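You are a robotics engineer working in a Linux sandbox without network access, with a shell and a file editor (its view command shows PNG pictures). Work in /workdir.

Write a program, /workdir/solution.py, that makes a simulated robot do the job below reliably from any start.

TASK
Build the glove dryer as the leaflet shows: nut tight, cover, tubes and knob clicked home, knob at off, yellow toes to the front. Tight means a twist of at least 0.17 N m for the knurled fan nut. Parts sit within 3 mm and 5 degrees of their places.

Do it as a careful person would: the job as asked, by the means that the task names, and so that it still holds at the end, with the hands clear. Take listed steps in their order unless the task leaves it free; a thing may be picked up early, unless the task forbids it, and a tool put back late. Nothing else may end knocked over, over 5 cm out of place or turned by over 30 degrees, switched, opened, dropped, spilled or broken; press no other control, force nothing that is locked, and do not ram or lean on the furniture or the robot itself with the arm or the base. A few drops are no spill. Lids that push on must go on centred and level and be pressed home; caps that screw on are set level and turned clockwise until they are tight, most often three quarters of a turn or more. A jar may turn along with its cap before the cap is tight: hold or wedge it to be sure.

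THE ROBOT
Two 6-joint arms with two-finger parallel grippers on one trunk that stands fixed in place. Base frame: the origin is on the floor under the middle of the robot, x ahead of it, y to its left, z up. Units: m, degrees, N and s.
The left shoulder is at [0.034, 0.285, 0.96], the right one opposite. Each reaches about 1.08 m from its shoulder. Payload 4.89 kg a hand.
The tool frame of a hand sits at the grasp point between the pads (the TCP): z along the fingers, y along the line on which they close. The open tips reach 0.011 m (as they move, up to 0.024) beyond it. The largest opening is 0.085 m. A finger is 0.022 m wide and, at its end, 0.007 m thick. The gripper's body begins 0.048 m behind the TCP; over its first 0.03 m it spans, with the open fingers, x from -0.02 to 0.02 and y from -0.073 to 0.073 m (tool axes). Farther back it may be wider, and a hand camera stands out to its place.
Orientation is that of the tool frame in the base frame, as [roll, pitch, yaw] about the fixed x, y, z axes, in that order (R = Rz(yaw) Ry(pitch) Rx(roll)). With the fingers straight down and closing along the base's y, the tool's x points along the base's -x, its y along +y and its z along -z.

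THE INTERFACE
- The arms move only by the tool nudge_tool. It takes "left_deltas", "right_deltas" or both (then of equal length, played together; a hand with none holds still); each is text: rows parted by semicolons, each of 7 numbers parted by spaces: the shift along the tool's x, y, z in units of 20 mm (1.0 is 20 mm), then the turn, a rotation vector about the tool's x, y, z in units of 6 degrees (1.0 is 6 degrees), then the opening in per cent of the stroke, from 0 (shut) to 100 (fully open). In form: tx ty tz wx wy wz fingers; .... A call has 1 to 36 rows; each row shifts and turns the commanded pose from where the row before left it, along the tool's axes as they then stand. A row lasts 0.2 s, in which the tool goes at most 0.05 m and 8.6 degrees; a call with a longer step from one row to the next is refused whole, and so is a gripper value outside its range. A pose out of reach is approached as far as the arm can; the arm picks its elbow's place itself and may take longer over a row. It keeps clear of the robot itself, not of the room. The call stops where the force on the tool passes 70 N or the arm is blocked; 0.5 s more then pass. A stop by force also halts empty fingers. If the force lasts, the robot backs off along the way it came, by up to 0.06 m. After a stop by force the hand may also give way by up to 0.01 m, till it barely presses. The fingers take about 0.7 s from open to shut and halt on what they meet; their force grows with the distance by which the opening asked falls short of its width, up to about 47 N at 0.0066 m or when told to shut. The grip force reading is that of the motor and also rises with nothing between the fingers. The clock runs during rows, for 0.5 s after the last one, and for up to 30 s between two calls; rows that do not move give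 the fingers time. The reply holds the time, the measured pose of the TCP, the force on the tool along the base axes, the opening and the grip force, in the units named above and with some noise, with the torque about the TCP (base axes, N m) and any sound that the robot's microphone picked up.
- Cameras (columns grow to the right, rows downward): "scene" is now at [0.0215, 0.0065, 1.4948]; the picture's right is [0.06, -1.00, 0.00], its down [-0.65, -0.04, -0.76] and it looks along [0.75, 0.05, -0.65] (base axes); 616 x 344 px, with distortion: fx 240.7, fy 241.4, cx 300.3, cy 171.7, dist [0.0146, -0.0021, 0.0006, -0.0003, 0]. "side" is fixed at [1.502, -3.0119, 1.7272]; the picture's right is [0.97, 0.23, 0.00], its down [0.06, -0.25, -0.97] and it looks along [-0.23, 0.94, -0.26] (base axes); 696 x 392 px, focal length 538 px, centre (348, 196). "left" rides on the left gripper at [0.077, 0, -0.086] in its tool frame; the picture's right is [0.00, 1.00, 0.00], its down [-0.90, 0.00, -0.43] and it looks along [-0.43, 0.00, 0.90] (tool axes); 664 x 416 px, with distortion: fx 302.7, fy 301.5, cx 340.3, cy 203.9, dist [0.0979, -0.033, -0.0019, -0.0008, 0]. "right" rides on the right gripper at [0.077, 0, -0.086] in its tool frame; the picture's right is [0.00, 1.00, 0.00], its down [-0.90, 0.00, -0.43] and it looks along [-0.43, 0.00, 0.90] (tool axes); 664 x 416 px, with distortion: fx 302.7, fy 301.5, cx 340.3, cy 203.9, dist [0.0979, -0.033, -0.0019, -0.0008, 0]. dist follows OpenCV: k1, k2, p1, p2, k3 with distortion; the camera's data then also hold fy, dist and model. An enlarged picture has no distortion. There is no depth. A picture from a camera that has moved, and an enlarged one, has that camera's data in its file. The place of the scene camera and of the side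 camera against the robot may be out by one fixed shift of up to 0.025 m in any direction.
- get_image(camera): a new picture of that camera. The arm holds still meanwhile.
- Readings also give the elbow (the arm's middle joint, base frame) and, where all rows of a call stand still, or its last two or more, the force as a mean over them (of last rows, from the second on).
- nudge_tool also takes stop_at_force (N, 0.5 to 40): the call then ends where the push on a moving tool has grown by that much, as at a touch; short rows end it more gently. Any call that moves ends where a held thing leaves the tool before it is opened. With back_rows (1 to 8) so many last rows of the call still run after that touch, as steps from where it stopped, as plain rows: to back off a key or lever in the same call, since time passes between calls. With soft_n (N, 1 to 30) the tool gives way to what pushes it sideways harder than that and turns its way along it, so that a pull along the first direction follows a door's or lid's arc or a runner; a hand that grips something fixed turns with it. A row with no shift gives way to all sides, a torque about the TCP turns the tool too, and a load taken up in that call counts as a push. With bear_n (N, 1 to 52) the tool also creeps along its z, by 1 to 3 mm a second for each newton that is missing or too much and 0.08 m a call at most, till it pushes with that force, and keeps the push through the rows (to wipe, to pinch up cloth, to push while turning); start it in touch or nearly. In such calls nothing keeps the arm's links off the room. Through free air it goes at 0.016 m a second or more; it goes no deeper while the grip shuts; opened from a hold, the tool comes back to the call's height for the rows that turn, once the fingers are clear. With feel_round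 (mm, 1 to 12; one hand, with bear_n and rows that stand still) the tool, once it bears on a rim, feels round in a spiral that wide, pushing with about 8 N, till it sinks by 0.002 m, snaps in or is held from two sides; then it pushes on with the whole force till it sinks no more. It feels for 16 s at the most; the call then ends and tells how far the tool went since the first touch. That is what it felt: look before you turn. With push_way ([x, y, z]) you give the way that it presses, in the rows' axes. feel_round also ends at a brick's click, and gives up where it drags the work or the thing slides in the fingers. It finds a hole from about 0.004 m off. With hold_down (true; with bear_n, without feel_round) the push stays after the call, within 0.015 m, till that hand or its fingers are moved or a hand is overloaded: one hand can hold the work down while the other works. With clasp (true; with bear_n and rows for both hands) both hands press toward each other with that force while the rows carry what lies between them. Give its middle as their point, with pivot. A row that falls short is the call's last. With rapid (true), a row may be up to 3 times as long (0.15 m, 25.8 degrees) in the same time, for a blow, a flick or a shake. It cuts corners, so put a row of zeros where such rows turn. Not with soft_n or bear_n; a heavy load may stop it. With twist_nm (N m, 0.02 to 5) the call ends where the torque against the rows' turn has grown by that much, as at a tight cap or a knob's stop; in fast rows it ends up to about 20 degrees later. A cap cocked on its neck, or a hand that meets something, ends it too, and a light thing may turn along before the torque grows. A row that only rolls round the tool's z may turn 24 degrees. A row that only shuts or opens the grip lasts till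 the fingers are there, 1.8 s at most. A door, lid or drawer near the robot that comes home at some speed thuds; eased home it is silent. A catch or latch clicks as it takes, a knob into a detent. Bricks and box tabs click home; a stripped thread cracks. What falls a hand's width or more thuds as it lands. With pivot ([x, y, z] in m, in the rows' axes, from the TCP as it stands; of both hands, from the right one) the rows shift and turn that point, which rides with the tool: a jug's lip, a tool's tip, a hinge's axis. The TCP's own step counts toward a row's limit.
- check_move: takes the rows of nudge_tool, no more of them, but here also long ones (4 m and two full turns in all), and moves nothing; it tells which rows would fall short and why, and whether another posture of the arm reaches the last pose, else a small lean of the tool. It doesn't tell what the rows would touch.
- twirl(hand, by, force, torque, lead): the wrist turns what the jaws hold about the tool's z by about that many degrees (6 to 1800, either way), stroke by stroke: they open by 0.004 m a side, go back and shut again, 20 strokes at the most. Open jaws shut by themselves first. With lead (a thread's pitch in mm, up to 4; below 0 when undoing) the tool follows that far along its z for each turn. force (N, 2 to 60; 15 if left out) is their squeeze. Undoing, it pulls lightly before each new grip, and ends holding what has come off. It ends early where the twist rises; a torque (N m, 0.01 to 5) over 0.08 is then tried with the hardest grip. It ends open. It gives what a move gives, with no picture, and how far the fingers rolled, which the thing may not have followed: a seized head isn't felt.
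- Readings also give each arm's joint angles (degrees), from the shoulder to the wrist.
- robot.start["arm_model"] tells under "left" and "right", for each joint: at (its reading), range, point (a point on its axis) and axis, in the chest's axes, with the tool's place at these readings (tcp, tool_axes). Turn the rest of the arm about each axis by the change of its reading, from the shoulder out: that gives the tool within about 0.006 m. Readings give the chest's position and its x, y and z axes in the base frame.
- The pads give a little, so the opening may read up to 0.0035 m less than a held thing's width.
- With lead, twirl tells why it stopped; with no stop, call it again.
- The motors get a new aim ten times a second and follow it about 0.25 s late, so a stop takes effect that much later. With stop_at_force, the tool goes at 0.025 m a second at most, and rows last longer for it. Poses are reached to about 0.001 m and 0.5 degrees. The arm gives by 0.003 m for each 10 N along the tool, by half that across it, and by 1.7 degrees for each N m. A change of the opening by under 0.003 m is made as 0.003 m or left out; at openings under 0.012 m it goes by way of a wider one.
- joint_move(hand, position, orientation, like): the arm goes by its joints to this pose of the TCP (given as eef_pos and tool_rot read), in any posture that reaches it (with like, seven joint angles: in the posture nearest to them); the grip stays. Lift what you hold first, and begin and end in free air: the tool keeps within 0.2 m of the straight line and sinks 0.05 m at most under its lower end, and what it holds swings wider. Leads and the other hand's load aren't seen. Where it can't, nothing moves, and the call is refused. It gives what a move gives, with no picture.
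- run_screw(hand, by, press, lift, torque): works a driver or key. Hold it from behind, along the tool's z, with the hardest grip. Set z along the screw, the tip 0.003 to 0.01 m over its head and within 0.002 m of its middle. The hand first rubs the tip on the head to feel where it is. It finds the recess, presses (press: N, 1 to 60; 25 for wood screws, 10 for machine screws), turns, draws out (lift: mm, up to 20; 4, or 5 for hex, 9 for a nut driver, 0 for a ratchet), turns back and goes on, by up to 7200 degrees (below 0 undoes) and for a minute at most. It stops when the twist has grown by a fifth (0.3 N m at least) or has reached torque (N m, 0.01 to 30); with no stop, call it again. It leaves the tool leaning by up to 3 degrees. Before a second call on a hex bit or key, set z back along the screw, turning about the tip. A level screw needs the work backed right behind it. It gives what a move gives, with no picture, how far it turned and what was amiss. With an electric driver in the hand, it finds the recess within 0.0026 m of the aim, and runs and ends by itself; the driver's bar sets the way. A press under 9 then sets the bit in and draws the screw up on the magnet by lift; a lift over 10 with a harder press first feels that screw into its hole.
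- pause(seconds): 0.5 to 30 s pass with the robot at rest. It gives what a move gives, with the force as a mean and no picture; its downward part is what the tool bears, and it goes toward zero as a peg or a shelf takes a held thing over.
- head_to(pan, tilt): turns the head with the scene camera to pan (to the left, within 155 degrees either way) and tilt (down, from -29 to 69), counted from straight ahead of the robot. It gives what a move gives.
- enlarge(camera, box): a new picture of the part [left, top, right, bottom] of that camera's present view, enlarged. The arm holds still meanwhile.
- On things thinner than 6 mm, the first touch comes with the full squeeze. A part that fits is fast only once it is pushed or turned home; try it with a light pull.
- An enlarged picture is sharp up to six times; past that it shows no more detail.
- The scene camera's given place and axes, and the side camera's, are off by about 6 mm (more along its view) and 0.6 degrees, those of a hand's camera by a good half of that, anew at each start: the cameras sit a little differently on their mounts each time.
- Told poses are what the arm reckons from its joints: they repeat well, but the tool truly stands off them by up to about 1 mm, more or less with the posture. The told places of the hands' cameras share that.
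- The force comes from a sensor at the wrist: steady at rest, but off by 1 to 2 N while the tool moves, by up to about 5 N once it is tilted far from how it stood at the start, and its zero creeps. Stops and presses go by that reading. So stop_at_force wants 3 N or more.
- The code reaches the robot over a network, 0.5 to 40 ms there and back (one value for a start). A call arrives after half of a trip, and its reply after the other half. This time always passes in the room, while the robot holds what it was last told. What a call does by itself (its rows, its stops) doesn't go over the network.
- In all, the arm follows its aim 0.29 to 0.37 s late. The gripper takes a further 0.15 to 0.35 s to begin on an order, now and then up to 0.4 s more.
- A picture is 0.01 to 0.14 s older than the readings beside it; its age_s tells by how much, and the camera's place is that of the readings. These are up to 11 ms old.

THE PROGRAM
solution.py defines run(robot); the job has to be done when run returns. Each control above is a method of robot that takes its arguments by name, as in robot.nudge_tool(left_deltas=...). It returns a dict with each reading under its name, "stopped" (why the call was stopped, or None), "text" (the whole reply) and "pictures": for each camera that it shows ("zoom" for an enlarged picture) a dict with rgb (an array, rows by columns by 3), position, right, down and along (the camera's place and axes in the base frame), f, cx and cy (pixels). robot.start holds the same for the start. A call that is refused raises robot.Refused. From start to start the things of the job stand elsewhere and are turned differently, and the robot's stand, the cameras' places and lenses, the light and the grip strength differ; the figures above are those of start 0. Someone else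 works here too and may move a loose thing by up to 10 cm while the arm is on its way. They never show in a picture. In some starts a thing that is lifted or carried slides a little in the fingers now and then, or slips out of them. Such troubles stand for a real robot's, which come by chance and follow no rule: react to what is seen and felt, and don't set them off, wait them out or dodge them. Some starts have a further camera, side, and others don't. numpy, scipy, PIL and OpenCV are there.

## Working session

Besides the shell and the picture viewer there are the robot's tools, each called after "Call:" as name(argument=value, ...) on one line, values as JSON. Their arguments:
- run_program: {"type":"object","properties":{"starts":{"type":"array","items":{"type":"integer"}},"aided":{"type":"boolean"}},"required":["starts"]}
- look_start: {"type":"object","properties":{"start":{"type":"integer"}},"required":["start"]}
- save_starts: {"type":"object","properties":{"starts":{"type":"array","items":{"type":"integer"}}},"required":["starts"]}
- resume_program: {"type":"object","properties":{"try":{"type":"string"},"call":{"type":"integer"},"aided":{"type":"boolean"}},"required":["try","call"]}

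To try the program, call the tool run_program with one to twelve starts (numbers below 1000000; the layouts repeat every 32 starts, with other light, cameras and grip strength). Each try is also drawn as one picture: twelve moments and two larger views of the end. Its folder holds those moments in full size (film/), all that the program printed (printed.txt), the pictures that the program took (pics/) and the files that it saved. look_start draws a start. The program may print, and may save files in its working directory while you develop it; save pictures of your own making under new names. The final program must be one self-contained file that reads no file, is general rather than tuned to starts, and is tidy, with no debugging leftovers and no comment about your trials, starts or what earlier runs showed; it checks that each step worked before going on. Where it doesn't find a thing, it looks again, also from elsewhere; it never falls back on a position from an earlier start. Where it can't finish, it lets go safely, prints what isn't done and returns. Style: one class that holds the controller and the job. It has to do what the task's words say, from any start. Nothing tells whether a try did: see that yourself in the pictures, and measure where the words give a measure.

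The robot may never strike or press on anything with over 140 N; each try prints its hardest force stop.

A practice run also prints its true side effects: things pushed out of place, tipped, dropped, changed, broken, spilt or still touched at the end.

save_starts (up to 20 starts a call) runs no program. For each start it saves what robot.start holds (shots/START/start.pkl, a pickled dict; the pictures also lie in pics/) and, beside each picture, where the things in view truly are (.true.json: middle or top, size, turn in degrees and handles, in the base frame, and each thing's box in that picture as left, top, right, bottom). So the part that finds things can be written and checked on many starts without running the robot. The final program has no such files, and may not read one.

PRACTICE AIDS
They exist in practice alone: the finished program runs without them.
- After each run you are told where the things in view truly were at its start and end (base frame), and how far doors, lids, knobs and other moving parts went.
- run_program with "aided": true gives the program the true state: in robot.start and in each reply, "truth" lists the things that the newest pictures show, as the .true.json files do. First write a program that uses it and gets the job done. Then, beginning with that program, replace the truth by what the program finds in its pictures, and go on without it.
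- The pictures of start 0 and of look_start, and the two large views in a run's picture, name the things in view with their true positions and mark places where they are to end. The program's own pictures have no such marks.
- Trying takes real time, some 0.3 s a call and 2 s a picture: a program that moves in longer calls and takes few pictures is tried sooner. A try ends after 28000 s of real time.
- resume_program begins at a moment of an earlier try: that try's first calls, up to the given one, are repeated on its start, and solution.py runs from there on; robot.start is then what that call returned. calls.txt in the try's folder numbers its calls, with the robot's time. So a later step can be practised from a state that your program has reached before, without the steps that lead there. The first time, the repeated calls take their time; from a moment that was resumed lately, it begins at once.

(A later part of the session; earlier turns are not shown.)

View /workdir/runs/025_start1340/film.png

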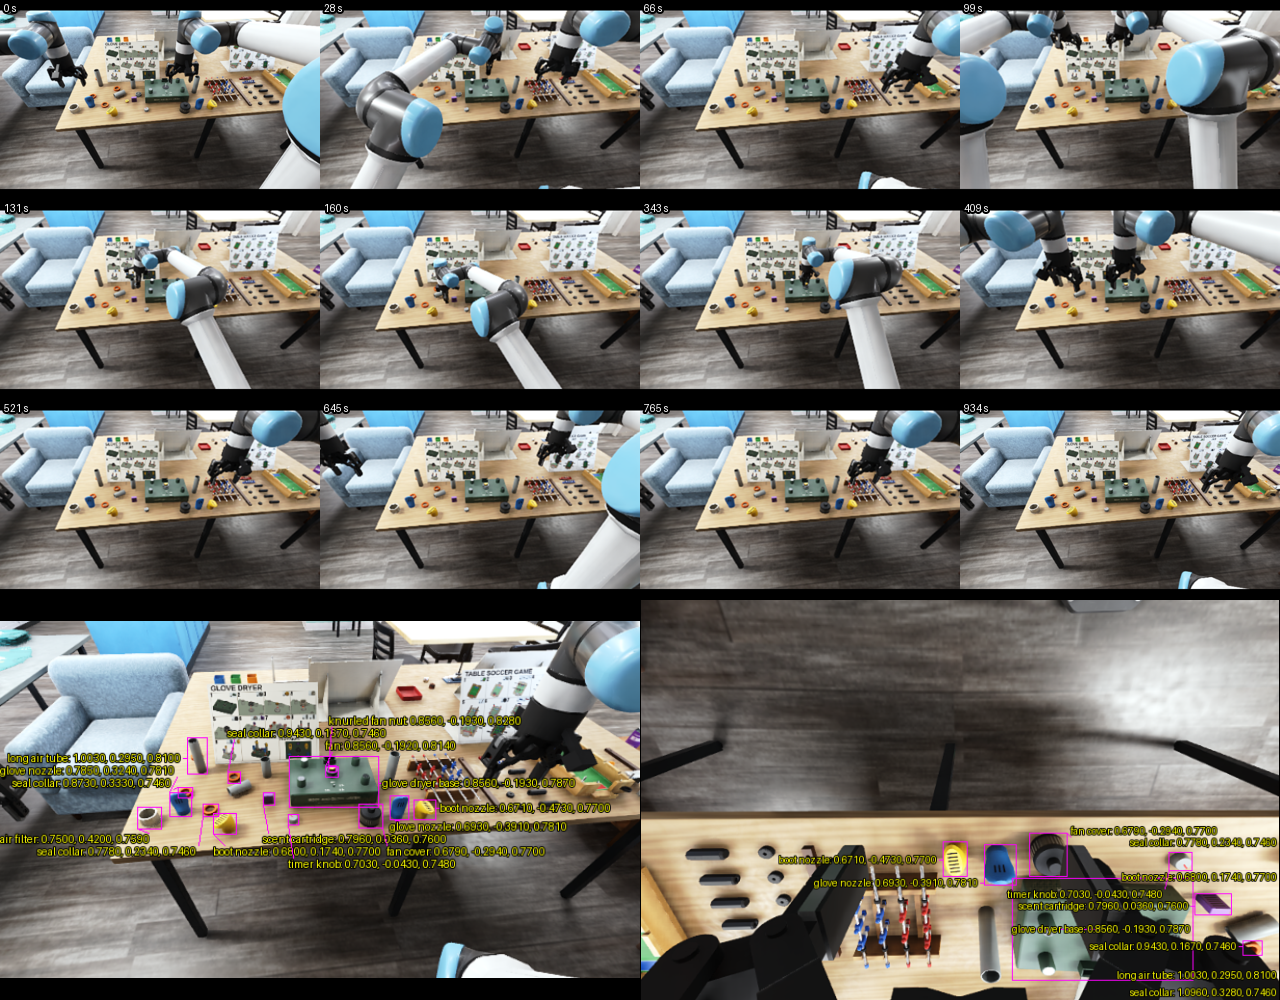

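```bash
cd /workdir; ls runs/025_start1340 runs/025_start1340/pics | head -40; ls runs/025_start1340/pics | wc -l; cat src/d_find.py
```

```text
runs/025_start1340:
calls.txt
film
film.png
pics
printed.txt
solution.py

runs/025_start1340/pics:
000_left.json
000_left.png
000_right.json
000_right.png
000_scene.json
000_scene.png
000_side.json
000_side.png
002_zoom.json
002_zoom.png
003_zoom.json
003_zoom.png
004_zoom.json
004_zoom.png
005_zoom.json
005_zoom.png
007_zoom.json
007_zoom.png
008_zoom.json
008_zoom.png
009_zoom.json
009_zoom.png
010_zoom.json
010_zoom.png
013_zoom.json
013_zoom.png
014_zoom.json
014_zoom.png
015_zoom.json
015_zoom.png
016_zoom.json
1580


# --------------------------------------------------------------------------------------
# Finding parts in pictures
# --------------------------------------------------------------------------------------

TABLE_GUESS = 0.74
CELL, LAYER = 4 * MM, 8 * MM
GRID_CORNER, GRID_SIZE = np.array([0.3, -0.7]), (250, 350)


def ramp(values, zero, one):
    return np.clip((values - zero) / (one - zero), 0, 1)


def tones(rgb):
    """Each pixel's hue (degrees), depth of colour (0 to 1) and brightness (0 to 255)."""
    hue, _, value = cv2.split(cv2.cvtColor(rgb.astype(np.float32), cv2.COLOR_RGB2HSV))
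    return hue, (value - rgb.min(-1)) / (value + 25), value


def colour_maps(rgb):
    """How well each pixel suits each paint (0 to 255), judged against the table's wood and the glare on it."""
    hue, depth, value = tones(rgb)
    woody = (np.abs(hue - 38) < 14) & (depth > 0.17) & (depth < 0.55) & (value > 130)
    wood = [38, 0.35, 200]
    if woody.mean() > 0.08:
        woody &= depth * value > 0.65 * np.percentile((depth * value)[woody], 90)
        wood = [np.median(channel[woody]) for channel in (hue, depth, value)]
    near_hue, near_depth, near_value = tones(cv2.medianBlur(rgb, 61))
    glare = (near_value > wood[2] - 10) & (near_depth < wood[1]) & (np.abs(near_hue - wood[0] - 10) < 22)
    ground_hue = np.where(glare, np.maximum(near_hue, wood[0]), wood[0])
    ground_depth = np.where(glare, np.maximum(near_depth, 0.4 * wood[1]), wood[1])

    def hues(middle, half):
        return ramp(np.abs(wrap(hue - middle)), half + 3, half - 3)

    vivid = ramp(depth - ground_depth, 0.08, 0.22)
    green = hues(130, 55) * ramp(depth, 0.05, 0.11)
    blue = hues(212, 23) * ramp(depth, 0.15, 0.3)
    plain = ramp(depth / wood[1], 0.8, 0.45) * (1 - green)
    washed_out = glare * ramp(np.abs(depth - near_depth), 0.1, 0.05) * ramp(depth, 0.04, 0.08) * (value > 240)
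    maps = dict(green=green, blue=blue, plain=plain,
                purple=hues(292, 42) * ramp(depth, 0.1, 0.2),
                orange=hues((ground_hue - 1) / 2, (ground_hue - 1) / 2) * vivid,
                yellow=np.maximum(hues(wood[0] + 15, 20) * vivid,
                                  hues(wood[0] + 22, 12) * ramp(depth, 0.12, 0.25) * (1 - washed_out)),
                red=hues(0, 16) * ramp(depth, 0.1, 0.3),
                dark=ramp(value / wood[2], 0.6, 0.4) * ramp(depth, 0.5, 0.3) * (1 - green),
                wood=np.maximum(hues(wood[0], 14) * (1 - plain) * (1 - vivid) * ramp(value / wood[2], 0.3, 0.5),
                                washed_out))
    maps["brass"] = np.maximum(maps["yellow"] + maps["orange"], ramp(rgb.min(-1), 190, 235)).clip(0, 1)
    return {paint: (255 * suits).astype(np.uint8) for paint, suits in maps.items()}


def make_view(picture, hand, tool, opening):
    """A hand camera's picture, prepared for fitting. Its pose is the told one until it is calibrated."""
    told, axes = shift(*picture["position"]), np.stack([picture[axis] for axis in ("right", "down", "along")], -1)
    told[:3, :3] = Rotation.from_matrix(axes).as_matrix()
    rgb = np.ascontiguousarray(picture["rgb"])
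    pyramid = {1: cv2.GaussianBlur(rgb, (0, 0), 0.6), 2: cv2.pyrDown(rgb)}
    for step in (4, 8):
        pyramid[step] = cv2.pyrDown(pyramid[step // 2])
    return Record(hand=hand, tool=tool, opening=opening, told=told, pose=told,
                  pyramid=pyramid, colours=colour_maps(pyramid[2]), size=np.array(rgb.shape[1::-1]),
                  focal=picture["f"], centre=np.array([picture["cx"], picture["cy"]]) - 0.5,
                  fingers=apply(inverse(told) @ tool, finger_screens(opening)))


def screens_in(view, things):
    """The triangles that the fingers and these things (mesh, pose) turn toward a camera."""
    posed = [(mesh, inverse(view.pose) @ pose) for mesh, pose in things]
    return np.concatenate([view.fingers] + [apply(pose, mesh.triangles[facing(mesh, pose)]) for mesh, pose in posed])


def paint_match(mesh, pose, sightings):
    """How well the colours in the pictures suit the mesh's paints, each paint counting alike."""
    suits = {}
    for sighting in sightings:
        view, place = sighting.view, inverse(sighting.view.pose) @ pose
        front = facing(mesh, place)
        walls = np.concatenate([apply(place, mesh.triangles[front]), sighting.screens])
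        for paint in set(mesh.paints[front]) & set(view.colours):
            points = apply(place, surface_points(mesh, np.flatnonzero(front & (mesh.paints == paint)), 40)[0])
            pixels = project(view, points)
            pixels = pixels[in_sight(view, pixels) & ~covered(points, walls)]
            if len(pixels):
                suits.setdefault(paint, []).extend(sample(view.colours[paint], pixels / 2) / 255)
    return np.mean([np.mean(values) for values in suits.values()]) if suits else 0.0


def locate(mesh, pose, views, spread, steps, hiding=(), frame=None, count=160):
    """Refine a mesh's pose. spread is its doubt along and about the frame's axes (mm, degrees) and in size (%)."""
    centre = shift(*mesh.centre)
    frame = shift(*(pose @ centre)[:3, 3]) if frame is None else frame

    def pose_at(values):
        return frame @ twist(values) @ inverse(frame) @ pose

    def sighting(view):
        seen_from = inverse(view.pose)
        return Record(mesh=mesh, view=view, screens=screens_in(view, hiding), place=lambda values: (
            seen_from @ pose_at(values) @ centre @ np.diag([1 + values[6]] * 3 + [1]) @ inverse(centre)))

    sightings = [sighting(view) for view in views]
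    result = fit(sightings, np.maximum(spread, 0.01) * [MM, MM, MM, 1, 1, 1, 0.01], steps, count)
    result.pose = pose_at(result.values)
    result.match = paint_match(mesh, result.pose, sightings)
    result.score = result.support * (0.3 + 0.7 * result.match)
    return result


def turn_to_mark(pose, views):
    """The knob's pose turned so that its red mark lies where the pictures show it."""
    poses = pose @ turn("z", np.arange(0, 360, 6))
    mark = np.array([(0, along, 16) for along in (5, 7, 9, 11)]) * MM
    redness = sum(sample(view.colours["red"], project(view, apply(inverse(view.pose) @ poses, mark)) / 2).sum(1)
                  for view in views)
    return poses[np.argmax(redness + np.roll(redness, 1) + np.roll(redness, -1))] if redness.max() > 200 else pose


def trim_to_mark(pose, view, hiding):
    """The knob's pose turned so that its mark runs as it does in a much enlarged view."""
    result = locate(KNOB_MARK, pose, [view], [0.7, 0.7, 0, 0, 0, 4, 3], (8, 4, 4, 2, 2), hiding)
    return pose @ turn("z", result.values[5]) if result.score > 0.5 and result.seen > 30 else pose


def best_views(views, mesh, pose, count):
    """The views that show most of a mesh, and show it largest."""
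    def worth(view):
        points = apply(inverse(view.pose) @ pose, mesh.corners[::7])
        share = in_sight(view, project(view, points)).mean()
        return (share > 0.3) * share ** 2 * view.focal / norm(points).mean()

    return [view for view in sorted(views, key=worth, reverse=True)[:count] if worth(view) > 0]


def seen_from_above(view, paint, height):
    """A colour map laid on the grid at that height, and which cells the picture covers."""
    grid = inverse(view.pose) @ shift(*GRID_CORNER, height)
    lens = np.array([[view.focal, 0, view.centre[0]], [0, view.focal, view.centre[1]], [0, 0, 2]])
    warp = lens @ np.stack([grid[:3, 0] * CELL, grid[:3, 1] * CELL, grid[:3, 3]], -1)
    both = cv2.merge([view.colours[paint], np.full_like(view.colours[paint], 255)])
    laid = cv2.warpPerspective(both, warp, GRID_SIZE, flags=cv2.INTER_LINEAR | cv2.WARP_INVERSE_MAP)
    xs, ys = (np.arange(size, dtype=np.float32) for size in GRID_SIZE)
    ahead = (warp[2, 0] * xs + warp[2, 2]) + (warp[2, 1] * ys)[:, None] > 0
    return laid[..., 0] * ahead / np.float32(255), laid[..., 1] * ahead / np.float32(255)


def colour_layer(views, paint, height):
    """For each cell at that height, the share of the views that show this paint there."""
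    suits, seen = np.zeros((2, *GRID_SIZE[::-1]), np.float32)
    for view in views:
        more_suits, more_seen = seen_from_above(view, paint, height)
        suits += more_suits
        seen += more_seen
    return suits / (seen + 0.4)


def likely_poses(part_kind, rest, top, count):
    """Poses on a level top at which the part's surface has its colour and the air round it has not."""
    mesh = part_kind.mesh
    corners = apply(rest.pose, mesh.corners)
    span = int((norm(corners[:, :2]).max() + 10 * MM) / CELL)
    heights = np.arange(LAYER / 2, corners[:, 2].max() + 10 * MM, LAYER)
    z, y, x = np.meshgrid(heights, *[np.arange(-span, span + 1) * CELL] * 2, indexing="ij")
    shown = np.isin(mesh.paints, (part_kind.colour, "brass")) & (mesh.normals @ rest.pose[2, :3] > -0.3)
    points, normals = surface_points(mesh, np.flatnonzero(shown), 3000)
    yaws = np.arange(0, rest.period or 1, 15)
    scores = []
    for yaw in yaws:
        pose = turn("z", yaw) @ rest.pose
        cells = np.floor(apply(pose, points - 2 * MM * normals) / [CELL, CELL, LAYER] + [span + 0.5, span + 0.5, 0])
        weights = np.zeros(x.shape, np.float32)
        np.add.at(weights, tuple(np.maximum(cells.T[::-1], 0).astype(int)), 1 / len(points))
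        around = np.abs(distance_to(lumps_at(pose, part_kind.lumps), np.stack([x, y, z], -1)) - 7 * MM) < 4 * MM
        weights -= around / around.sum()
        scores.append(sum(cv2.filter2D(top.layer(part_kind.colour, level), -1, kernel)
                          for level, kernel in enumerate(weights)))
    best, best_yaw = np.max(scores, 0) * top.free, yaws[np.argmax(scores, 0)]
    rows, columns = np.nonzero((best >= cv2.dilate(best, np.ones((9, 9)))) & (best > max(0.06, 0.35 * best.max())))
    return [shift(*GRID_CORNER + CELL * np.array([columns[k], rows[k]]), top.height)
            @ turn("z", best_yaw[rows[k], columns[k]]) @ rest.pose
            for k in np.argsort(-best[rows, columns])[:count]]


def level_top(views, height, paint, free=True):
    """A level top of that paint, with the colours seen in the layers over it and the cells where a part may rest."""
    layer = functools.lru_cache(40)(lambda colour, level: colour_layer(views, colour, height + (level + 0.5) * LAYER))
    return Record(height=height, layer=layer, free=free, bare=colour_layer(views, paint, height))


def find_base(views, dryer):
    """The base, with what is built onto it so far, in the views of a survey; None if it is not seen."""
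    rest, table = Record(pose=np.eye(4), period=180), level_top(views, TABLE_GUESS, "wood")
    fits = [locate(dryer, pose @ turn("z", yaw), best_views(views, BASE.mesh, pose, 10),
                   [10, 10, 3, 0, 0, 5, 0], (8, 8, 4, 4, 2, 2), count=300)
            for pose in likely_poses(BASE, rest, table, 1) for yaw in (0, 180)]
    best = max(fits, key=lambda result: result.support, default=None)
    return best if best and best.support > 0.25 else None


def calibrate(base_views, pad_views, base):
    """The base's pose, and how each hand's camera sits on its mount, from views of the base and the finger pads."""
    mounts = {hand: np.eye(4) for hand in HANDS}

    def base_at(values):
        return base @ twist(np.r_[values[:3], 0, 0, values[3]])

    def mount_at(values, hand):
        return mounts[hand] @ twist(values[4 + 6 * HANDS.index(hand):][:6])

    def sighting(view, mesh, screens, pose_at):
        return Record(mesh=mesh, view=view, screens=screens,
                      place=lambda values: inverse(view.told @ mount_at(values, view.hand)) @ pose_at(values))

    of_base = [sighting(view, BASE.mesh, view.fingers, base_at) for view in base_views]
    of_pads = [sighting(view, finger_pads(view.opening), view.fingers[:0], lambda _, view=view: view.tool)
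               for view in pad_views]
    for sightings, steps in ((of_base, (8, 4, 2, 2)), (of_base + of_pads, (4, 2, 2, 1, 1))):
        values = fit(sightings, [5 * MM] * 3 + [2] + ([3 * MM] * 3 + [0.4] * 3) * 2, steps, 400).values
        base, mounts = base_at(values), {hand: mount_at(values, hand) for hand in HANDS}
    return base, mounts


def cell_values(grid, points):
    """What a map of the table holds under these points."""
    columns, rows = np.moveaxis(np.rint((points[..., :2] - GRID_CORNER) / CELL).astype(int), -1, 0)
    return grid[np.clip(rows, 0, GRID_SIZE[1] - 1), np.clip(columns, 0, GRID_SIZE[0] - 1)]


def fence(points, margin):
    """Evenly spaced points on a line that runs round these flat points at that distance."""
    ways = turn("z", np.arange(0, 361, 15))[:, :2, 0]
    posts = points[np.argmax(points @ ways.T, 0)] + margin * ways
    along = np.r_[0, np.cumsum(norm(np.diff(posts, axis=0)))]
    return np.stack([np.interp(np.linspace(0, along[-1], 60), along, posts[:, k]) for k in (0, 1)], -1)


def stands_out(part_kind, pose, views):
    """The share of what lies just outside a part's outline that has another colour than the part."""
    alike = [1.0]
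    for view in views:
        pixels = fence(project(view, apply(inverse(view.pose) @ pose, part_kind.mesh.corners)), 5)
        alike.extend(sample(view.colours[part_kind.colour], pixels / 2)[in_sight(view, pixels)] / 255)
    return 1 - np.mean(alike)


def loose(part_kind, pose, wobble=0, lift=0.014):
    """A loose part. wobble is the doubt about its lean (degrees), lift how far it has to rise to be free."""
    return Record(kind=part_kind, pose=pose, wobble=wobble, lift=lift, score=0.0)


def doubt_about(part):
    """The spread for locating a loose part near where it is believed to be."""
    turns = part.kind.period or 10 < lean(part.pose) < 170
    return [3, 3, part.wobble / 2, part.wobble, part.wobble, 6 * bool(turns), 1.5]


def find_parts(views, places, dryer, known, doubted, anywhere):
    """A loose part for each of these places. Those known are looked for where they were.

    The others are looked for as parts are laid out on a table or, with anywhere, also fallen over or on
    the dryer. A find counts for less where a close look has failed to show such a part (doubted).
    """
    found, missing = [], [place.kind for place in places]

    def accept(candidates):
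        candidates = list(candidates)
        for part, other in itertools.product(candidates, doubted):
            if part.kind is other.kind and norm(apply(part.pose - other.pose, [part.kind.mesh.centre])[0]) < 8 * MM:
                part.score *= 0.7
        for part in sorted(candidates, key=lambda part: -part.score * (1.15 if part.kind is LONG_TUBE else 1)):
            index = next((k for k, other in enumerate(missing) if other is part.kind), None)
            if part.score > 0.25 and index is not None and not any(overlap(part, other) for other in found):
                found.append(part)
                del missing[index]

    accept(examine(part, views, dryer) for part in known)
    height = dryer.pose[2, 3]
    over_table, over_deck = (distance_to(dryer.lumps, grid_points(height + up * MM)) for up in (10, DECK + 10))
    tops = [level_top(views, height, "wood", over_table > 5 * MM)]
    if anywhere and missing:
        tops.append(level_top(views, height + DECK * MM, "green", (over_table < 0) & (over_deck > 3 * MM)))
    guesses = []
    for part_kind in {entry.name: entry for entry in missing}.values():
        rests = part_kind.rests if anywhere or part_kind in (SHORT_TUBE, LONG_TUBE) else part_kind.rests[:1]
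        for top, rest in itertools.product(tops, rests):
            for pose in likely_poses(part_kind, rest, top, 30):
                ground = cell_values(top.bare, fence(apply(pose, part_kind.mesh.corners)[:, :2], 12 * MM))
                trust = ramp(np.mean(ground > 0.2), 0.25, 0.65) if top is tops[0] else 0.9
                guesses.append((loose(part_kind, pose, rest.wobble), trust * (1 if rest is rests[0] else 0.95)))
        guesses += [(loose(part_kind, dryer.pose @ place.pose @ shift(0, 0, up), 4, place.travel + 0.012), 0.95)
                    for place in places if anywhere and place.kind is part_kind for up in (0, place.travel)]
    accept(examine(part, views, dryer, trust) for part, trust in guesses
           if trust > 0.4 and not any(overlap(part, other) for other in found))
    return found


def nearby(pose):
    """A pose and others round it, from which a fit may get past a shadow or a wrong edge."""
    ways = 8 * MM * turn("z", np.arange(0, 360, 60))[:, :2, 0]
    return [pose, *shift(*ways.T) @ pose]


def examine(part, views, dryer, trust=1.0):
    """A part fitted to the views of a survey, near a pose at which it may rest."""
    part_kind, pose, mesh, hiding = part.kind, part.pose, part.kind.mesh, [(dryer.mesh, dryer.pose)]
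    views, starts = best_views(views, mesh, pose, 6), [pose]
    if part_kind is BOOT and not 10 < lean(pose) < 170:
        starts = pose @ turn("z", np.arange(0, 360, 30))
    elif mesh.centre[2] > 35 * MM and 45 < lean(pose) < 135 and stands_out(part_kind, pose, views) > 0.5:
        starts = pose @ shift(0, 0, np.arange(-24, 25, 12) * MM)
    spread = np.multiply(doubt_about(part), [1.3] * 6 + [0])
    result = max((locate(mesh, start, views, spread, (2, 2), hiding, count=80) for start in starts),
                 key=lambda result: result.score * stands_out(part_kind, result.pose, views))
    if part_kind.colour not in ("plain", "dark") and result.match > 0.3 and result.support < 0.7:
        result = max((locate(mesh, start, views, spread, (2, 2), hiding, count=80) for start in nearby(result.pose)),
                     key=lambda result: result.support * result.score)
    if result.match > 0.2:
        pose = turn_to_mark(result.pose, views) if part_kind is KNOB else result.pose
        result = locate(mesh, pose, views, doubt_about(part), (1, 1), hiding, count=80)
    found = loose(part_kind, result.pose, part.wobble, part.lift)
    lowest = apply(result.pose, mesh.corners)[:, 2].min() - dryer.pose[2, 3]
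    found.score = (result.score * trust * min(1.0, result.seen / 60) * ramp(lowest, -12 * MM, -5 * MM)
                   * ramp(stands_out(part_kind, result.pose, views), 0.2, 0.9))
    return found


def best_fit(mesh, starts, views, spread, **options):
    return max((locate(mesh, start, views, spread, (2, 2, 1, 1), count=200, **options) for start in starts),
               key=lambda result: result.score)


def find_in_hand(part_kind, pose, view):
    """A held part, which may have slid or swung round between the pads."""
    mesh, pinch = part_kind.mesh_in_hand, view.tool @ shift(0, 0, 0.015)
    across = unit(np.cross(pinch[:3, 1], UP))
    frame = pinch.copy()
    frame[:3, :3] = np.stack([across, np.cross(UP, across), UP], -1)
    slides = shift(0, 0, -np.arange(0, min(0.04, 1.6 * mesh.centre[2]), 0.006)) @ pose
    best = best_fit(mesh, [pose], [view], [0.7, 0.5, 1.3, 0.3, 0.6, 0.3, 1.5], frame=frame)
    slid = best_fit(mesh, slides, [view], [0.7, 0.5, 3, 0.3, 2, 0.3, 3], frame=frame)
    change = inverse(frame) @ slid.pose @ inverse(pose) @ frame
    if (change[2, 3] < -2.5 * MM or lean(change) > 4.5) and slid.score > max(best.score + 0.06, 0.35):
        best = slid
    if best.score < 0.4:
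        swings = pinch @ turn("y", np.arange(-40, 41, 10)) @ inverse(pinch)
        starts = swings[:, None] @ np.concatenate([slides[::2], shift(0, 0, [0.006, 0.013]) @ pose])
        swung = best_fit(mesh, starts.reshape(-1, 4, 4), [view], [3, 0.5, 3, 0.3, 4, 0.3, 1], frame=frame)
        if swung.score > max(best.score + 0.12, 0.42):
            best = swung
    return best


def find_at_place(place, dryer, views, close_up):
    """A part at its place on the dryer, with how far it is beside and above it (m), leans and is turned (degrees)."""
    part_kind, pose, hiding = place.kind, dryer.pose @ place.pose, [(dryer.mesh, dryer.pose)]
    mesh, spread = part_kind.mesh, [0.8, 0.8, 3, 1, 1, 5 * bool(part_kind.period), 3]
    starts = pose @ shift(0, 0, np.arange(0, 0.001 if place.fast else place.travel + 0.004, 0.006))
    if part_kind is KNOB:
        starts = [turn_to_mark(start, views) for start in starts]
    best = best_fit(mesh, starts, views, spread, hiding=hiding)
    if close_up:
        best.pose = trim_to_mark(best.pose, close_up, hiding)
    if part_kind in (GLOVE, BOOT) and best.score < 0.45:
        turned = pose @ turn("z", np.arange(15, part_kind.period, 15))
        best = best_fit(mesh, [best.pose, *turned], views, spread, hiding=hiding)
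    if not place.fast and best.score < 0.55 and (best.pose - pose)[2, 3] > 5 * MM:
        ways = turn("z", np.arange(0, 360, 45))
        cocked = [pose @ ways @ shift(aside * MM, 0, place.travel - sunk * MM) @ turn("y", angle) @ inverse(ways)
                  for aside, sunk, angle in ((7, 0, 0), (3, 3, 15), (1, 5, 30))]
        other = best_fit(mesh, np.concatenate(cocked), views, [2, 2, 2, 6, 6, 0, 1], hiding=hiding)
        best = other if other.score > best.score + 0.08 else best
    miss = inverse(pose) @ best.pose
    offset = apply(miss, [mesh.centre])[0] - mesh.centre
    best.beside, best.above, best.leans = norm(offset[:2]), offset[2], lean(miss)
    best.turned = wrap(heading(miss[:3, 0]), part_kind.period) if part_kind in (KNOB, GLOVE, BOOT) else 0.0
    return best


def overlap(first, second):
    def reaches_into(part, other):
        core = (part.kind.mesh.corners + part.kind.mesh.centre) / 2
        return distance_to(lumps_at(other.pose, other.kind.lumps), apply(part.pose, core)).min() < 0

    return reaches_into(first, second) or reaches_into(second, first)


def grid_points(height):
    rows, columns = np.indices(GRID_SIZE[::-1])
    return np.stack([*(GRID_CORNER + CELL * np.stack([columns, rows], -1)).transpose(2, 0, 1), 0 * rows + height], -1)


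def distance_map(region):
    """The distance from each cell to a region of cells; below zero inside it."""
    inside, outside = (cv2.distanceTransform(cells.astype(np.uint8), cv2.DIST_L2, 5) for cells in (region, ~region))
    return np.clip((outside - inside) * CELL, -1, 1)


def largest_patch(cells):
    count, labels, facts, _ = cv2.connectedComponentsWithStats(cells.astype(np.uint8))
    return labels == 1 + np.argmax(facts[1:, cv2.CC_STAT_AREA]) if count > 1 else cells


def wide_patches(cells, width):
    return cv2.morphologyEx(cells.astype(np.uint8), cv2.MORPH_OPEN, np.ones((width, width))) > 0


def hull_of(cells):
    return cv2.fillConvexPoly(np.zeros(cells.shape, np.uint8), cv2.convexHull(np.argwhere(cells)[:, ::-1]), 1) > 0


def map_table(views, height, known, earlier):
    """Distances to the table's edge, to low things that are not among the known lumps, and to the leaflet.

    As a floor may look like the table, its top is only trusted between places where things have been seen to stand.
    """
    wood, above = colour_layer(views, "wood", height), colour_layer(views, "wood", height + 0.04)
    gaps = distance_to(known, grid_points(height + 0.008))
    surely_top, maybe_top = (hull_of(largest_patch(wide_patches(cv2.blur(wood, (3, 3)) > share, 5)) | (gaps < -0.004))
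                             for share in (0.7, 0.45))
    strange = gaps > 0.02
    ahead = grid_points(height)[..., 0]
    hidden = wide_patches(strange & (cv2.blur(wood, (5, 5)) < 0.3), 11)
    behind_work = maybe_top & (ahead > ahead[surely_top].mean() - 0.1)
    leaflet = hidden & (distance_map(largest_patch(wide_patches(hidden & behind_work, 7))) < 0.15)
    stood_on = hull_of((gaps < 0.012) | (earlier.stood_on if earlier else False))
    clutter = wide_patches(strange & maybe_top & (above < 0.25), 2)
    return Record(height=height, stood_on=stood_on, edge=distance_map(~(surely_top & stood_on)),
                  leaflet=distance_map(leaflet), clutter=distance_map(clutter))
```

```bash
cd /workdir && cat src/f_job.py | sed -n 1,420p
```

```text
# --------------------------------------------------------------------------------------
# The controller and the job
# --------------------------------------------------------------------------------------

# Stations of the left hand (x, y, yaw, tilt) for looking over the table; the right one mirrors them.
SURVEY = [(0.50, 0.14, -15, 0), (0.66, 0.14, 20, 0), (0.78, 0.14, -20, 5), (0.83, 0.16, 0, 22),
          (0.83, 0.38, -20, 18), (0.74, 0.40, 20, 0), (0.62, 0.40, -25, 0), (0.48, 0.38, 15, 0)]
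SURVEY_HEIGHT = 1.12
PARKED = shift(0.42, -0.45, SURVEY_HEIGHT) @ hand_down()
THREAD_LENGTH, NUT_TORQUE = 5.4 * MM, 0.26
SIDEWAYS_GIVE = 0.25 * MM
PACE, CARRYING_PACE = 0.045, 0.025


class Setback(Exception):
    """Something went wrong that another try may put right."""


class Lost(Setback):
    """A thing is not where it was believed to be."""


class Stuck(Exception):
    """The job cannot be finished."""


class GloveDryer:
    """Builds the glove dryer with two arms and their hand cameras."""

    def __init__(self, robot):
        self.robot = robot
        self.readings = robot.start
        self.aim = {hand: self.tool(hand) for hand in HANDS}
        self.opening = {hand: STROKE for hand in HANDS}
        self.steps = leaflet_steps()
        self.places = [place for step in self.steps for place in step]
        self.mounts = self.base = self.table = self.load = self.worked_on = None
        self.built = BASE.mesh
        self.parts, self.doubted = [], []
        self.sweeps, self.up_to_date = 0, False
        self.cover = next(place for place in self.places if place.kind is COVER)
        self.slides = [np.zeros(3)]

    # ----- What stands where -----------------------------------------------------------

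    def open_places(self):
        return [place for place in self.places if not place.filled]

    def dryer(self, filled=(), empty=None):
        """The base with what is built onto it; its lumps take further places as filled, or one as empty."""
        lumps = lumps_at(self.base, BASE.lumps)
        for place in [place for place in self.places if place.filled and place is not empty] + list(filled):
            lumps += lumps_at(self.base @ place.pose, place.kind.lumps)
        return Record(pose=self.base, mesh=self.built, lumps=lumps)

    def scene(self, *without, **places):
        """What stands on the table, leaving out some loose parts."""
        lumps = self.dryer(**places).lumps
        for part in self.parts:
            if not any(part is other for other in without):
                lumps += lumps_at(part.pose, part.kind.lumps)
        return Record(table=self.table, lumps=lumps)

    def forget(self, part):
        self.parts = [other for other in self.parts if other is not part]

    def set_filled(self, place, filled):
        place.filled = filled
        skins = [moved(other.pose, other.kind.mesh.skin) for other in self.places if other.filled]
        self.built = solid(BASE.mesh.skin, *skins)

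    # ----- The arms --------------------------------------------------------------------

    def call(self, control, **arguments):
        try:
            reply = getattr(self.robot, control)(**arguments)
        except self.robot.Refused as refusal:
            raise Setback(f"the robot refuses: {refusal}") from None
        if "left_eef_pos" in reply:
            self.readings = reply
        if self.worked_on and any(line.startswith("heard") and "snap" in line for line in reply["text"].splitlines()):
            self.worked_on.fast = True
        return reply

    def tool(self, hand):
        pose = shift(*self.readings[hand + "_eef_pos"])
        pose[:3, :3] = Rotation.from_euler("xyz", self.readings[hand + "_tool_rot"], degrees=True).as_matrix()
        return pose

    def width(self, hand):
        return self.readings[hand + "_grip_width"]

    def force(self, hand):
        return np.array(self.readings[hand + "_contact_force"])

    def nudge(self, rows, **options):
        """Play rows of shifts (m) and turns (degrees) for one hand or both; tells why they were stopped."""
        for hand, steps in rows.items():
            fingers = np.full(len(steps), 100 * self.opening[hand] / STROKE)
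            table = np.c_[np.array(steps) / ([0.02] * 3 + [6] * 3), fingers]
            options[hand + "_deltas"] = ";".join(" ".join(f"{value:.5f}" for value in row) for row in table)
        return self.call("nudge_tool", **options)["stopped"] or ""

    def rows_to(self, goals, pace):
        """For each hand equally many rows that lead to its goal, none of them too long."""
        count = max(1, int(max(norm((goal - self.aim[hand])[:3, 3]) for hand, goal in goals.items()) / pace))
        while True:
            rows = {}
            for hand, goal in goals.items():
                path = blend(hand, self.aim[hand], goal, np.linspace(0, 1, count + 1))
                rows[hand] = np.array([untwist(step) for step in inverse(path[:-1]) @ path[1:]])
            steps = np.concatenate(list(rows.values()))
            excess = max(norm(steps[:, :3]).max() / pace, norm(steps[:, 3:]).max() / 8.2)
            if excess <= 1:
                return rows
            count = max(count + 1, int(count * excess))

    def move(self, goals, pace=PACE, guard=None):
        """Move straight to the goals, by pace metres a row. With a guard (N), tells whether a touch ended it."""
        for _ in range(4):
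            rows, stop = self.rows_to(goals, pace), ""
            for first in range(0, len(next(iter(rows.values()))), 36):
                stop = stop or self.nudge({hand: steps[first:first + 36] for hand, steps in rows.items()},
                                          **({"stop_at_force": guard} if guard else {}))
            misses = {hand: untwist(inverse(goal) @ self.tool(hand)) for hand, goal in goals.items()}
            astray = any(norm(miss[:3]) > 2 * MM or norm(miss[3:]) > 1.5 for miss in misses.values())
            for hand, goal in goals.items():
                self.aim[hand] = self.tool(hand) if stop or astray else goal @ twist(0.3 * misses[hand])
            self.mind_load()
            if "left the tool" in stop:
                continue
            if stop and not guard:
                raise Lost("the arm met something")
            if stop or not astray or (guard and abs(self.force(hand)[2]) > guard / 2):
                return bool(stop) or astray
        if any(norm(miss[:3]) > 6 * MM for miss in misses.values()):
            raise Setback("the arm does not get to where it is sent")
        return False

    def mind_load(self):
        """Notice a load that has left the fingers. A soft one may hardly be felt, so the camera has the last word."""
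        load = self.load
        if not load or (self.width(load.hand) > 4 * MM and self.readings[load.hand + "_grasp_force"] > 0.6):
            return
        if self.width(load.hand) > 4 * MM:
            view = self.look(load.hand)
            result = find_in_hand(load.kind, view.tool @ load.pose, view)
            if result.match > 0.4 or result.score > 0.25:
                return
        self.load = None
        raise Lost(f"the {load.kind.name} slipped out of the fingers")

    def set_fingers(self, hand, opening):
        self.opening[hand] = opening
        for _ in range(3):
            if not self.nudge({hand: np.zeros((3, 6))}):
                return
            self.aim[hand] = self.tool(hand)

    def bear(self, hand, force, aside=(0, 0), rows=5, **options):
        """Press straight down with this force, wherever the tool points, shifting so far to the side."""
        to_tool, steps = self.tool(hand)[:3, :3].T, np.zeros((rows, 6))
        steps[0, :3] = to_tool @ [*aside, 0]
        stop = self.nudge({hand: steps}, bear_n=force, push_way=(to_tool @ -UP).tolist(), **options)
        self.aim[hand] = self.tool(hand)
        if "on something outside" in stop:
            raise Setback("the arm met something")

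    def press(self, hand, most, at_rest):
        """Press harder and harder, up to that force or a click, giving way to the side; then ease off."""
        for force in np.linspace(most, 0, 1 + int(np.ceil(most / 8)))[-2::-1]:
            if not self.worked_on.fast:
                self.bear(hand, float(force), np.clip(self.force(hand) - at_rest, -6, 6)[:2] * SIDEWAYS_GIVE)
        if most > 8:
            self.bear(hand, 3, rows=6)

    def pull_to(self, hand, goal):
        """Move gently to a pose; tells whether the hand and its load came free."""
        for _ in range(3):
            if not self.move({hand: goal}, 3.5 * MM, guard=8):
                return True
            if self.force(hand)[2] < -7:
                break
        return False

    def travel(self, hand, goal, guard=None):
        """Go to a pose by a route that keeps the arm and its load clear of everything known."""
        cargo, pace = (outer_points(self.load.kind, self.load.pose), CARRYING_PACE) if self.load else ([], PACE)
        route = plan_route(self.scene(), hand, self.aim[hand], goal, self.opening[hand], cargo)
        if route.room < -2 * MM:
            raise Setback("there is no free way for the arm")
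        for pose in route.vias:
            if not np.allclose(pose, self.aim[hand], atol=4 * MM) and not np.allclose(pose, goal):
                self.move({hand: pose}, pace)
        return self.move({hand: goal}, pace, guard)

    def park(self, hand):
        parked = as_right_arm(hand, PARKED)
        if norm((self.aim[hand] - parked)[:3, 3]) > 0.1:
            self.travel(hand, parked)

    def make_way_for(self, hand):
        self.park(HANDS[1 - HANDS.index(hand)])

    # ----- Looking ---------------------------------------------------------------------

    def look(self, hand, box=(0, 0, 1, 1)):
        """A view through a hand's camera, free of distortion; box is in shares of the whole picture."""
        size = self.robot.start["pictures"][hand]["rgb"].shape[1::-1]
        reply = self.call("enlarge", camera=hand, box=np.rint(np.tile(size, 2) * box).astype(int).tolist())
        view = make_view(reply["pictures"]["zoom"], hand, self.tool(hand), self.width(hand))
        if self.mounts:
            view.pose = view.told @ self.mounts[hand]
        return view

    def look_at_mark(self, view, pose):
        """A much enlarged view of the mark on the knob, which this view shows at that pose."""
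        middle = np.clip(project(view, apply(inverse(view.pose) @ pose, [KNOB_MARK.centre]))[0] / view.size, 0.1, 0.9)
        return self.look(view.hand, np.r_[middle - 0.1, middle + 0.1])

    def look_at_place(self, hand, place):
        place.views = [self.look(hand)]
        place.close_up = self.look_at_mark(place.views[0], self.base @ place.pose) if place.kind is KNOB else None

    def sweep(self):
        """Views of the whole table. Each sweep takes them from somewhat other places than the last."""
        if self.table:
            for hand in HANDS:
                self.park(hand)
        aside, swing = [(0, 0), (0.04, 14), (-0.03, -14)][self.sweeps % 3]
        self.sweeps += 1
        self.opening, views = {hand: STROKE for hand in HANDS}, []
        for x, y, yaw, tilt in SURVEY:
            station = raised("left", shift(x, y + aside, SURVEY_HEIGHT) @ hand_down(yaw + swing, tilt), 0)
            self.move({"left": station, "right": as_right_arm("left", station)})
            views += [self.look(hand, box) for hand in HANDS for box in ((0, 0, 0.6, 0.6), (0.4, 0, 1, 0.6))]
        return views

    def survey(self):
        """Find the base, every part that is not yet built in, and the free room on the table."""
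        for _ in range(3):
            if self.take_stock(self.sweep()):
                break
        if not self.mounts:
            raise Stuck("the dryer's base is nowhere to be seen")
        self.up_to_date = True

    def take_stock(self, views):
        """Tells whether these views show everything that is needed."""
        if not self.refit_base(views):
            base = find_base(views, self.built)
            if not base:
                return False
            self.base = base.pose
        if not self.mounts:
            self.table = map_table(views, self.base[2, 3], self.dryer().lumps, None)
            base_views, pad_views = (left + right for left, right in zip(*map(self.view_base, HANDS)))
            base_views += best_views(views, BASE.mesh, self.base, 8)
            self.base, self.mounts = calibrate(base_views, pad_views, self.base)
            for view in views:
                view.pose = view.told @ self.mounts[view.hand]
        self.parts = find_parts(views, self.open_places(), self.dryer(), self.parts, self.doubted, self.sweeps > 1)
        self.table = map_table(views, self.base[2, 3], self.scene().lumps, self.table)
        for place in self.places:
            if place.filled and not place.checked:
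                place.views, place.close_up = best_views(views, place.kind.mesh, self.base @ place.pose, 6), None
        return len(self.parts) == len(self.open_places())

    def view_base(self, hand):
        """Views of the base from well above the parts, with the camera turned several ways, and views of the pads."""
        self.make_way_for(hand)
        middle = self.base[:3, 3] + [0, 0, 0.07]
        ahead = heading(middle - shoulder_of(hand))
        views, pad_views = [], []
        for swing, steepest, roll in ((0, 10, -60), (-30, 30, 0), (25, 48, 20), (0, 10, 70)):
            for tilt in range(steepest, 70, 5):
                camera = shift(*middle) @ hand_down(ahead + swing, tilt) @ turn("z", 90 + roll) @ shift(0, 0, -0.33)
                pose = camera @ turn("x", -14) @ inverse(CAMERA_MOUNT)
                if (pose[2, 3] > self.base[2, 3] + 0.21 and solve_arm(hand, pose)[1]
                        and not plan_route(self.scene(), hand, self.aim[hand], pose, STROKE, []).vias):
                    self.move({hand: pose})
                    views.append(self.look(hand, (0.22, 0.02, 0.81, 0.61)))
                    if len(pad_views) < 2:
                        pad_views.append(self.look(hand, (0.21, 0.4, 0.81, 1)))
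                    break
        return views, pad_views or [self.look(hand, (0.21, 0.4, 0.81, 1))]

    def refit_base(self, views, hiding=()):
        """Correct the base's pose; tells whether that agrees with the views. A single one need not show the base."""
        if self.base is None:
            return False
        views = best_views(views, BASE.mesh, self.base, 8) if len(views) > 1 else views
        for spread, steps in (([2, 2, 0, 0, 0, 0.5, 0], (2, 1, 1)), ([15, 15, 0, 0, 0, 4, 0], (8, 8, 4, 4, 2, 1))):
            result = locate(self.built, self.base, views, spread, steps, hiding, count=500)
            if result.seen <= 30:
                return len(views) == 1
            if result.support > 0.33:
                self.base = result.pose
                return True
        return False

    def look_at_part(self, hand, part):
        """Correct a loose part's pose from close by."""
        views = [self.look(hand)]
        pose = turn_to_mark(part.pose, views) if part.kind is KNOB else part.pose
        for starts in ([pose], nearby(pose)):
            result = best_fit(part.kind.mesh, starts, views, doubt_about(part), hiding=[(self.built, self.base)])
            if result.score > 0.42:
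                break
        if result.score < 0.3 and result.support < 0.45:
            self.forget(part)
            self.doubted.append(part)
            raise Lost(f"the {part.kind.name} is not where it was seen")
        part.pose = result.pose
        if part.kind is KNOB and lean(part.pose) < 10:
            part.pose = trim_to_mark(part.pose, self.look_at_mark(views[0], part.pose), [(self.built, self.base)])

    # ----- Handling one part -------------------------------------------------------------

    def stand_off(self, hand, grip, pose):
        """Bring the open hand to where it views a part, ready for that grip."""
        self.make_way_for(hand)
        self.opening[hand] = grip.opening
        self.travel(hand, raised(hand, pose @ grip.pose @ shift(0, 0, -grip.back), 0))

    def close_on(self, hand, grip, part_kind, pose):
        """Go in from the stand-off and take hold of a part."""
        goal = pose @ grip.pose
        self.move({hand: goal @ shift(0, 0, -grip.clear)})
        if self.move({hand: goal}, 5 * MM, guard=6) and norm((self.tool(hand) - goal)[:3, 3]) > 2.5 * MM:
            raise Lost(f"the fingers met something at the {part_kind.name}")
        for _ in range(3):
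            self.set_fingers(hand, grip.squeeze)
            if grip.width - 6 * MM < self.width(hand) < max(grip.width, grip.opening - PLAY) + 3 * MM:
                break
            self.set_fingers(hand, grip.opening)
        else:
            raise Lost(f"the fingers did not close on the {part_kind.name} as they should")
        miss = (inverse(self.tool(hand)) @ goal)[:3, 3]
        self.load = Record(kind=part_kind, hand=hand, grip=grip, origin=pose,
                           pose=shift(miss[0], 0, miss[2]) @ inverse(grip.pose))

    def pick(self, move):
        """Look at a part from close by, take it and lift it free. One that will not lift off its place is built in."""
        hand, grip, part = move.hand, move.grip, move.part
        part.pose = move.start
        self.stand_off(hand, grip, part.pose)
        self.look_at_part(hand, part)
        goal = part.pose @ grip.pose
        if (norm(untwist(inverse(self.aim[hand]) @ goal)[3:]) > 20
                or np.isinf(tool_costs(self.scene(part), hand, goal[None], [grip], part.lift, 2.5 * MM)[0])):
            raise Setback(f"the {part.kind.name} lies otherwise than it seemed")
        self.close_on(hand, grip, part.kind, part.pose)
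        self.forget(part)
        if not self.pull_to(hand, shift(0, 0, part.lift) @ goal):
            for place in self.open_places():
                if place.kind is part.kind and norm((self.base @ place.pose - part.pose)[:2, 3]) < 6 * MM:
                    self.set_filled(place, True)
                    place.fast = self.tighten(hand) if part.kind is NUT else bool(part.kind.presses)
            self.let_go()
            raise Lost(f"the {part.kind.name} does not come free")

    def bring_over(self, end, height):
        """Carry the load to that height over the pose end, and see there how it sits in the fingers."""
        load = self.load
        goal = end @ inverse(load.pose)
        self.travel(load.hand, raised(load.hand, goal, goal[2, 3] + height))
        view = self.look(load.hand)
        result = find_in_hand(load.kind, view.tool @ load.pose, view)
        load.seen = result.score > 0.25 or result.match > 0.8
        if result.score > 0.3:
            load.pose = inverse(view.tool) @ result.pose
        return view

    def present_grip(self):
        return fitted(Record(pose=inverse(self.load.pose), opening=self.load.grip.opening), self.load.kind.mesh)

    def tool_for(self, end, lift):
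        """The tool's pose that puts the load, as it now sits in the fingers, at this pose or a like one; or None."""
        load, grip = self.load, self.present_grip()
        for as_it_is in (True, False):
            costs, spins = grip_costs(self.scene(), load.hand, load.kind, [grip], end[None], lift, as_it_is)
            if np.isfinite(costs[0, 0]):
                return end @ load.kind.spins[spins[0, 0]] @ grip.pose
        return None

    def let_go(self):
        """Open the fingers and draw back to the stand-off. Returns the pose at which the load is left."""
        hand, grip, self.load = self.load.hand, self.present_grip(), None
        tool = self.tool(hand)
        self.set_fingers(hand, grip.opening)
        self.aim[hand], stand_off = self.tool(hand), tool @ shift(0, 0, -grip.back)
        if not np.allclose(raised(hand, stand_off, 0), stand_off):
            self.move({hand: tool @ shift(0, 0, -grip.clear)}, 0.012)
        self.move({hand: raised(hand, stand_off, 0)}, 0.012)
        return tool @ inverse(grip.pose)

    def set_down(self, end):
        """Put the load on the table, to take it anew from there."""
        load, hand, part_kind = self.load, self.load.hand, self.load.kind
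        self.bring_over(end, 0.045)
        goal = self.tool_for(end, 0.008)
        if goal is None:
            goal, load.pose, load.seen = end @ load.grip.pose, inverse(load.grip.pose), False
        end = goal @ load.pose
        if not (self.travel(hand, shift(0, 0, 0.008) @ goal, guard=6)
                or self.move({hand: shift(0, 0, -0.004) @ goal}, 1.2 * MM, guard=3.5)
                or self.move({hand: shift(0, 0, -0.018) @ goal}, 1.2 * MM, guard=3)):
            load.seen = False
            raise Setback(f"the {part_kind.name} does not meet the table")
        as_planned = (load.seen and abs((self.tool(hand) - goal)[2, 3]) < 4 * MM
                      and load.grip.opening < load.grip.width + PLAY + 3 * MM)
        end[:2, 3] = self.let_go()[:2, 3]
        self.parts.append(loose(part_kind, end, 0 if part_kind.two_ended or lean(end) < 1 else 6))
        if not as_planned:
            self.up_to_date = False
            self.park(hand)
            self.parts.pop()
```

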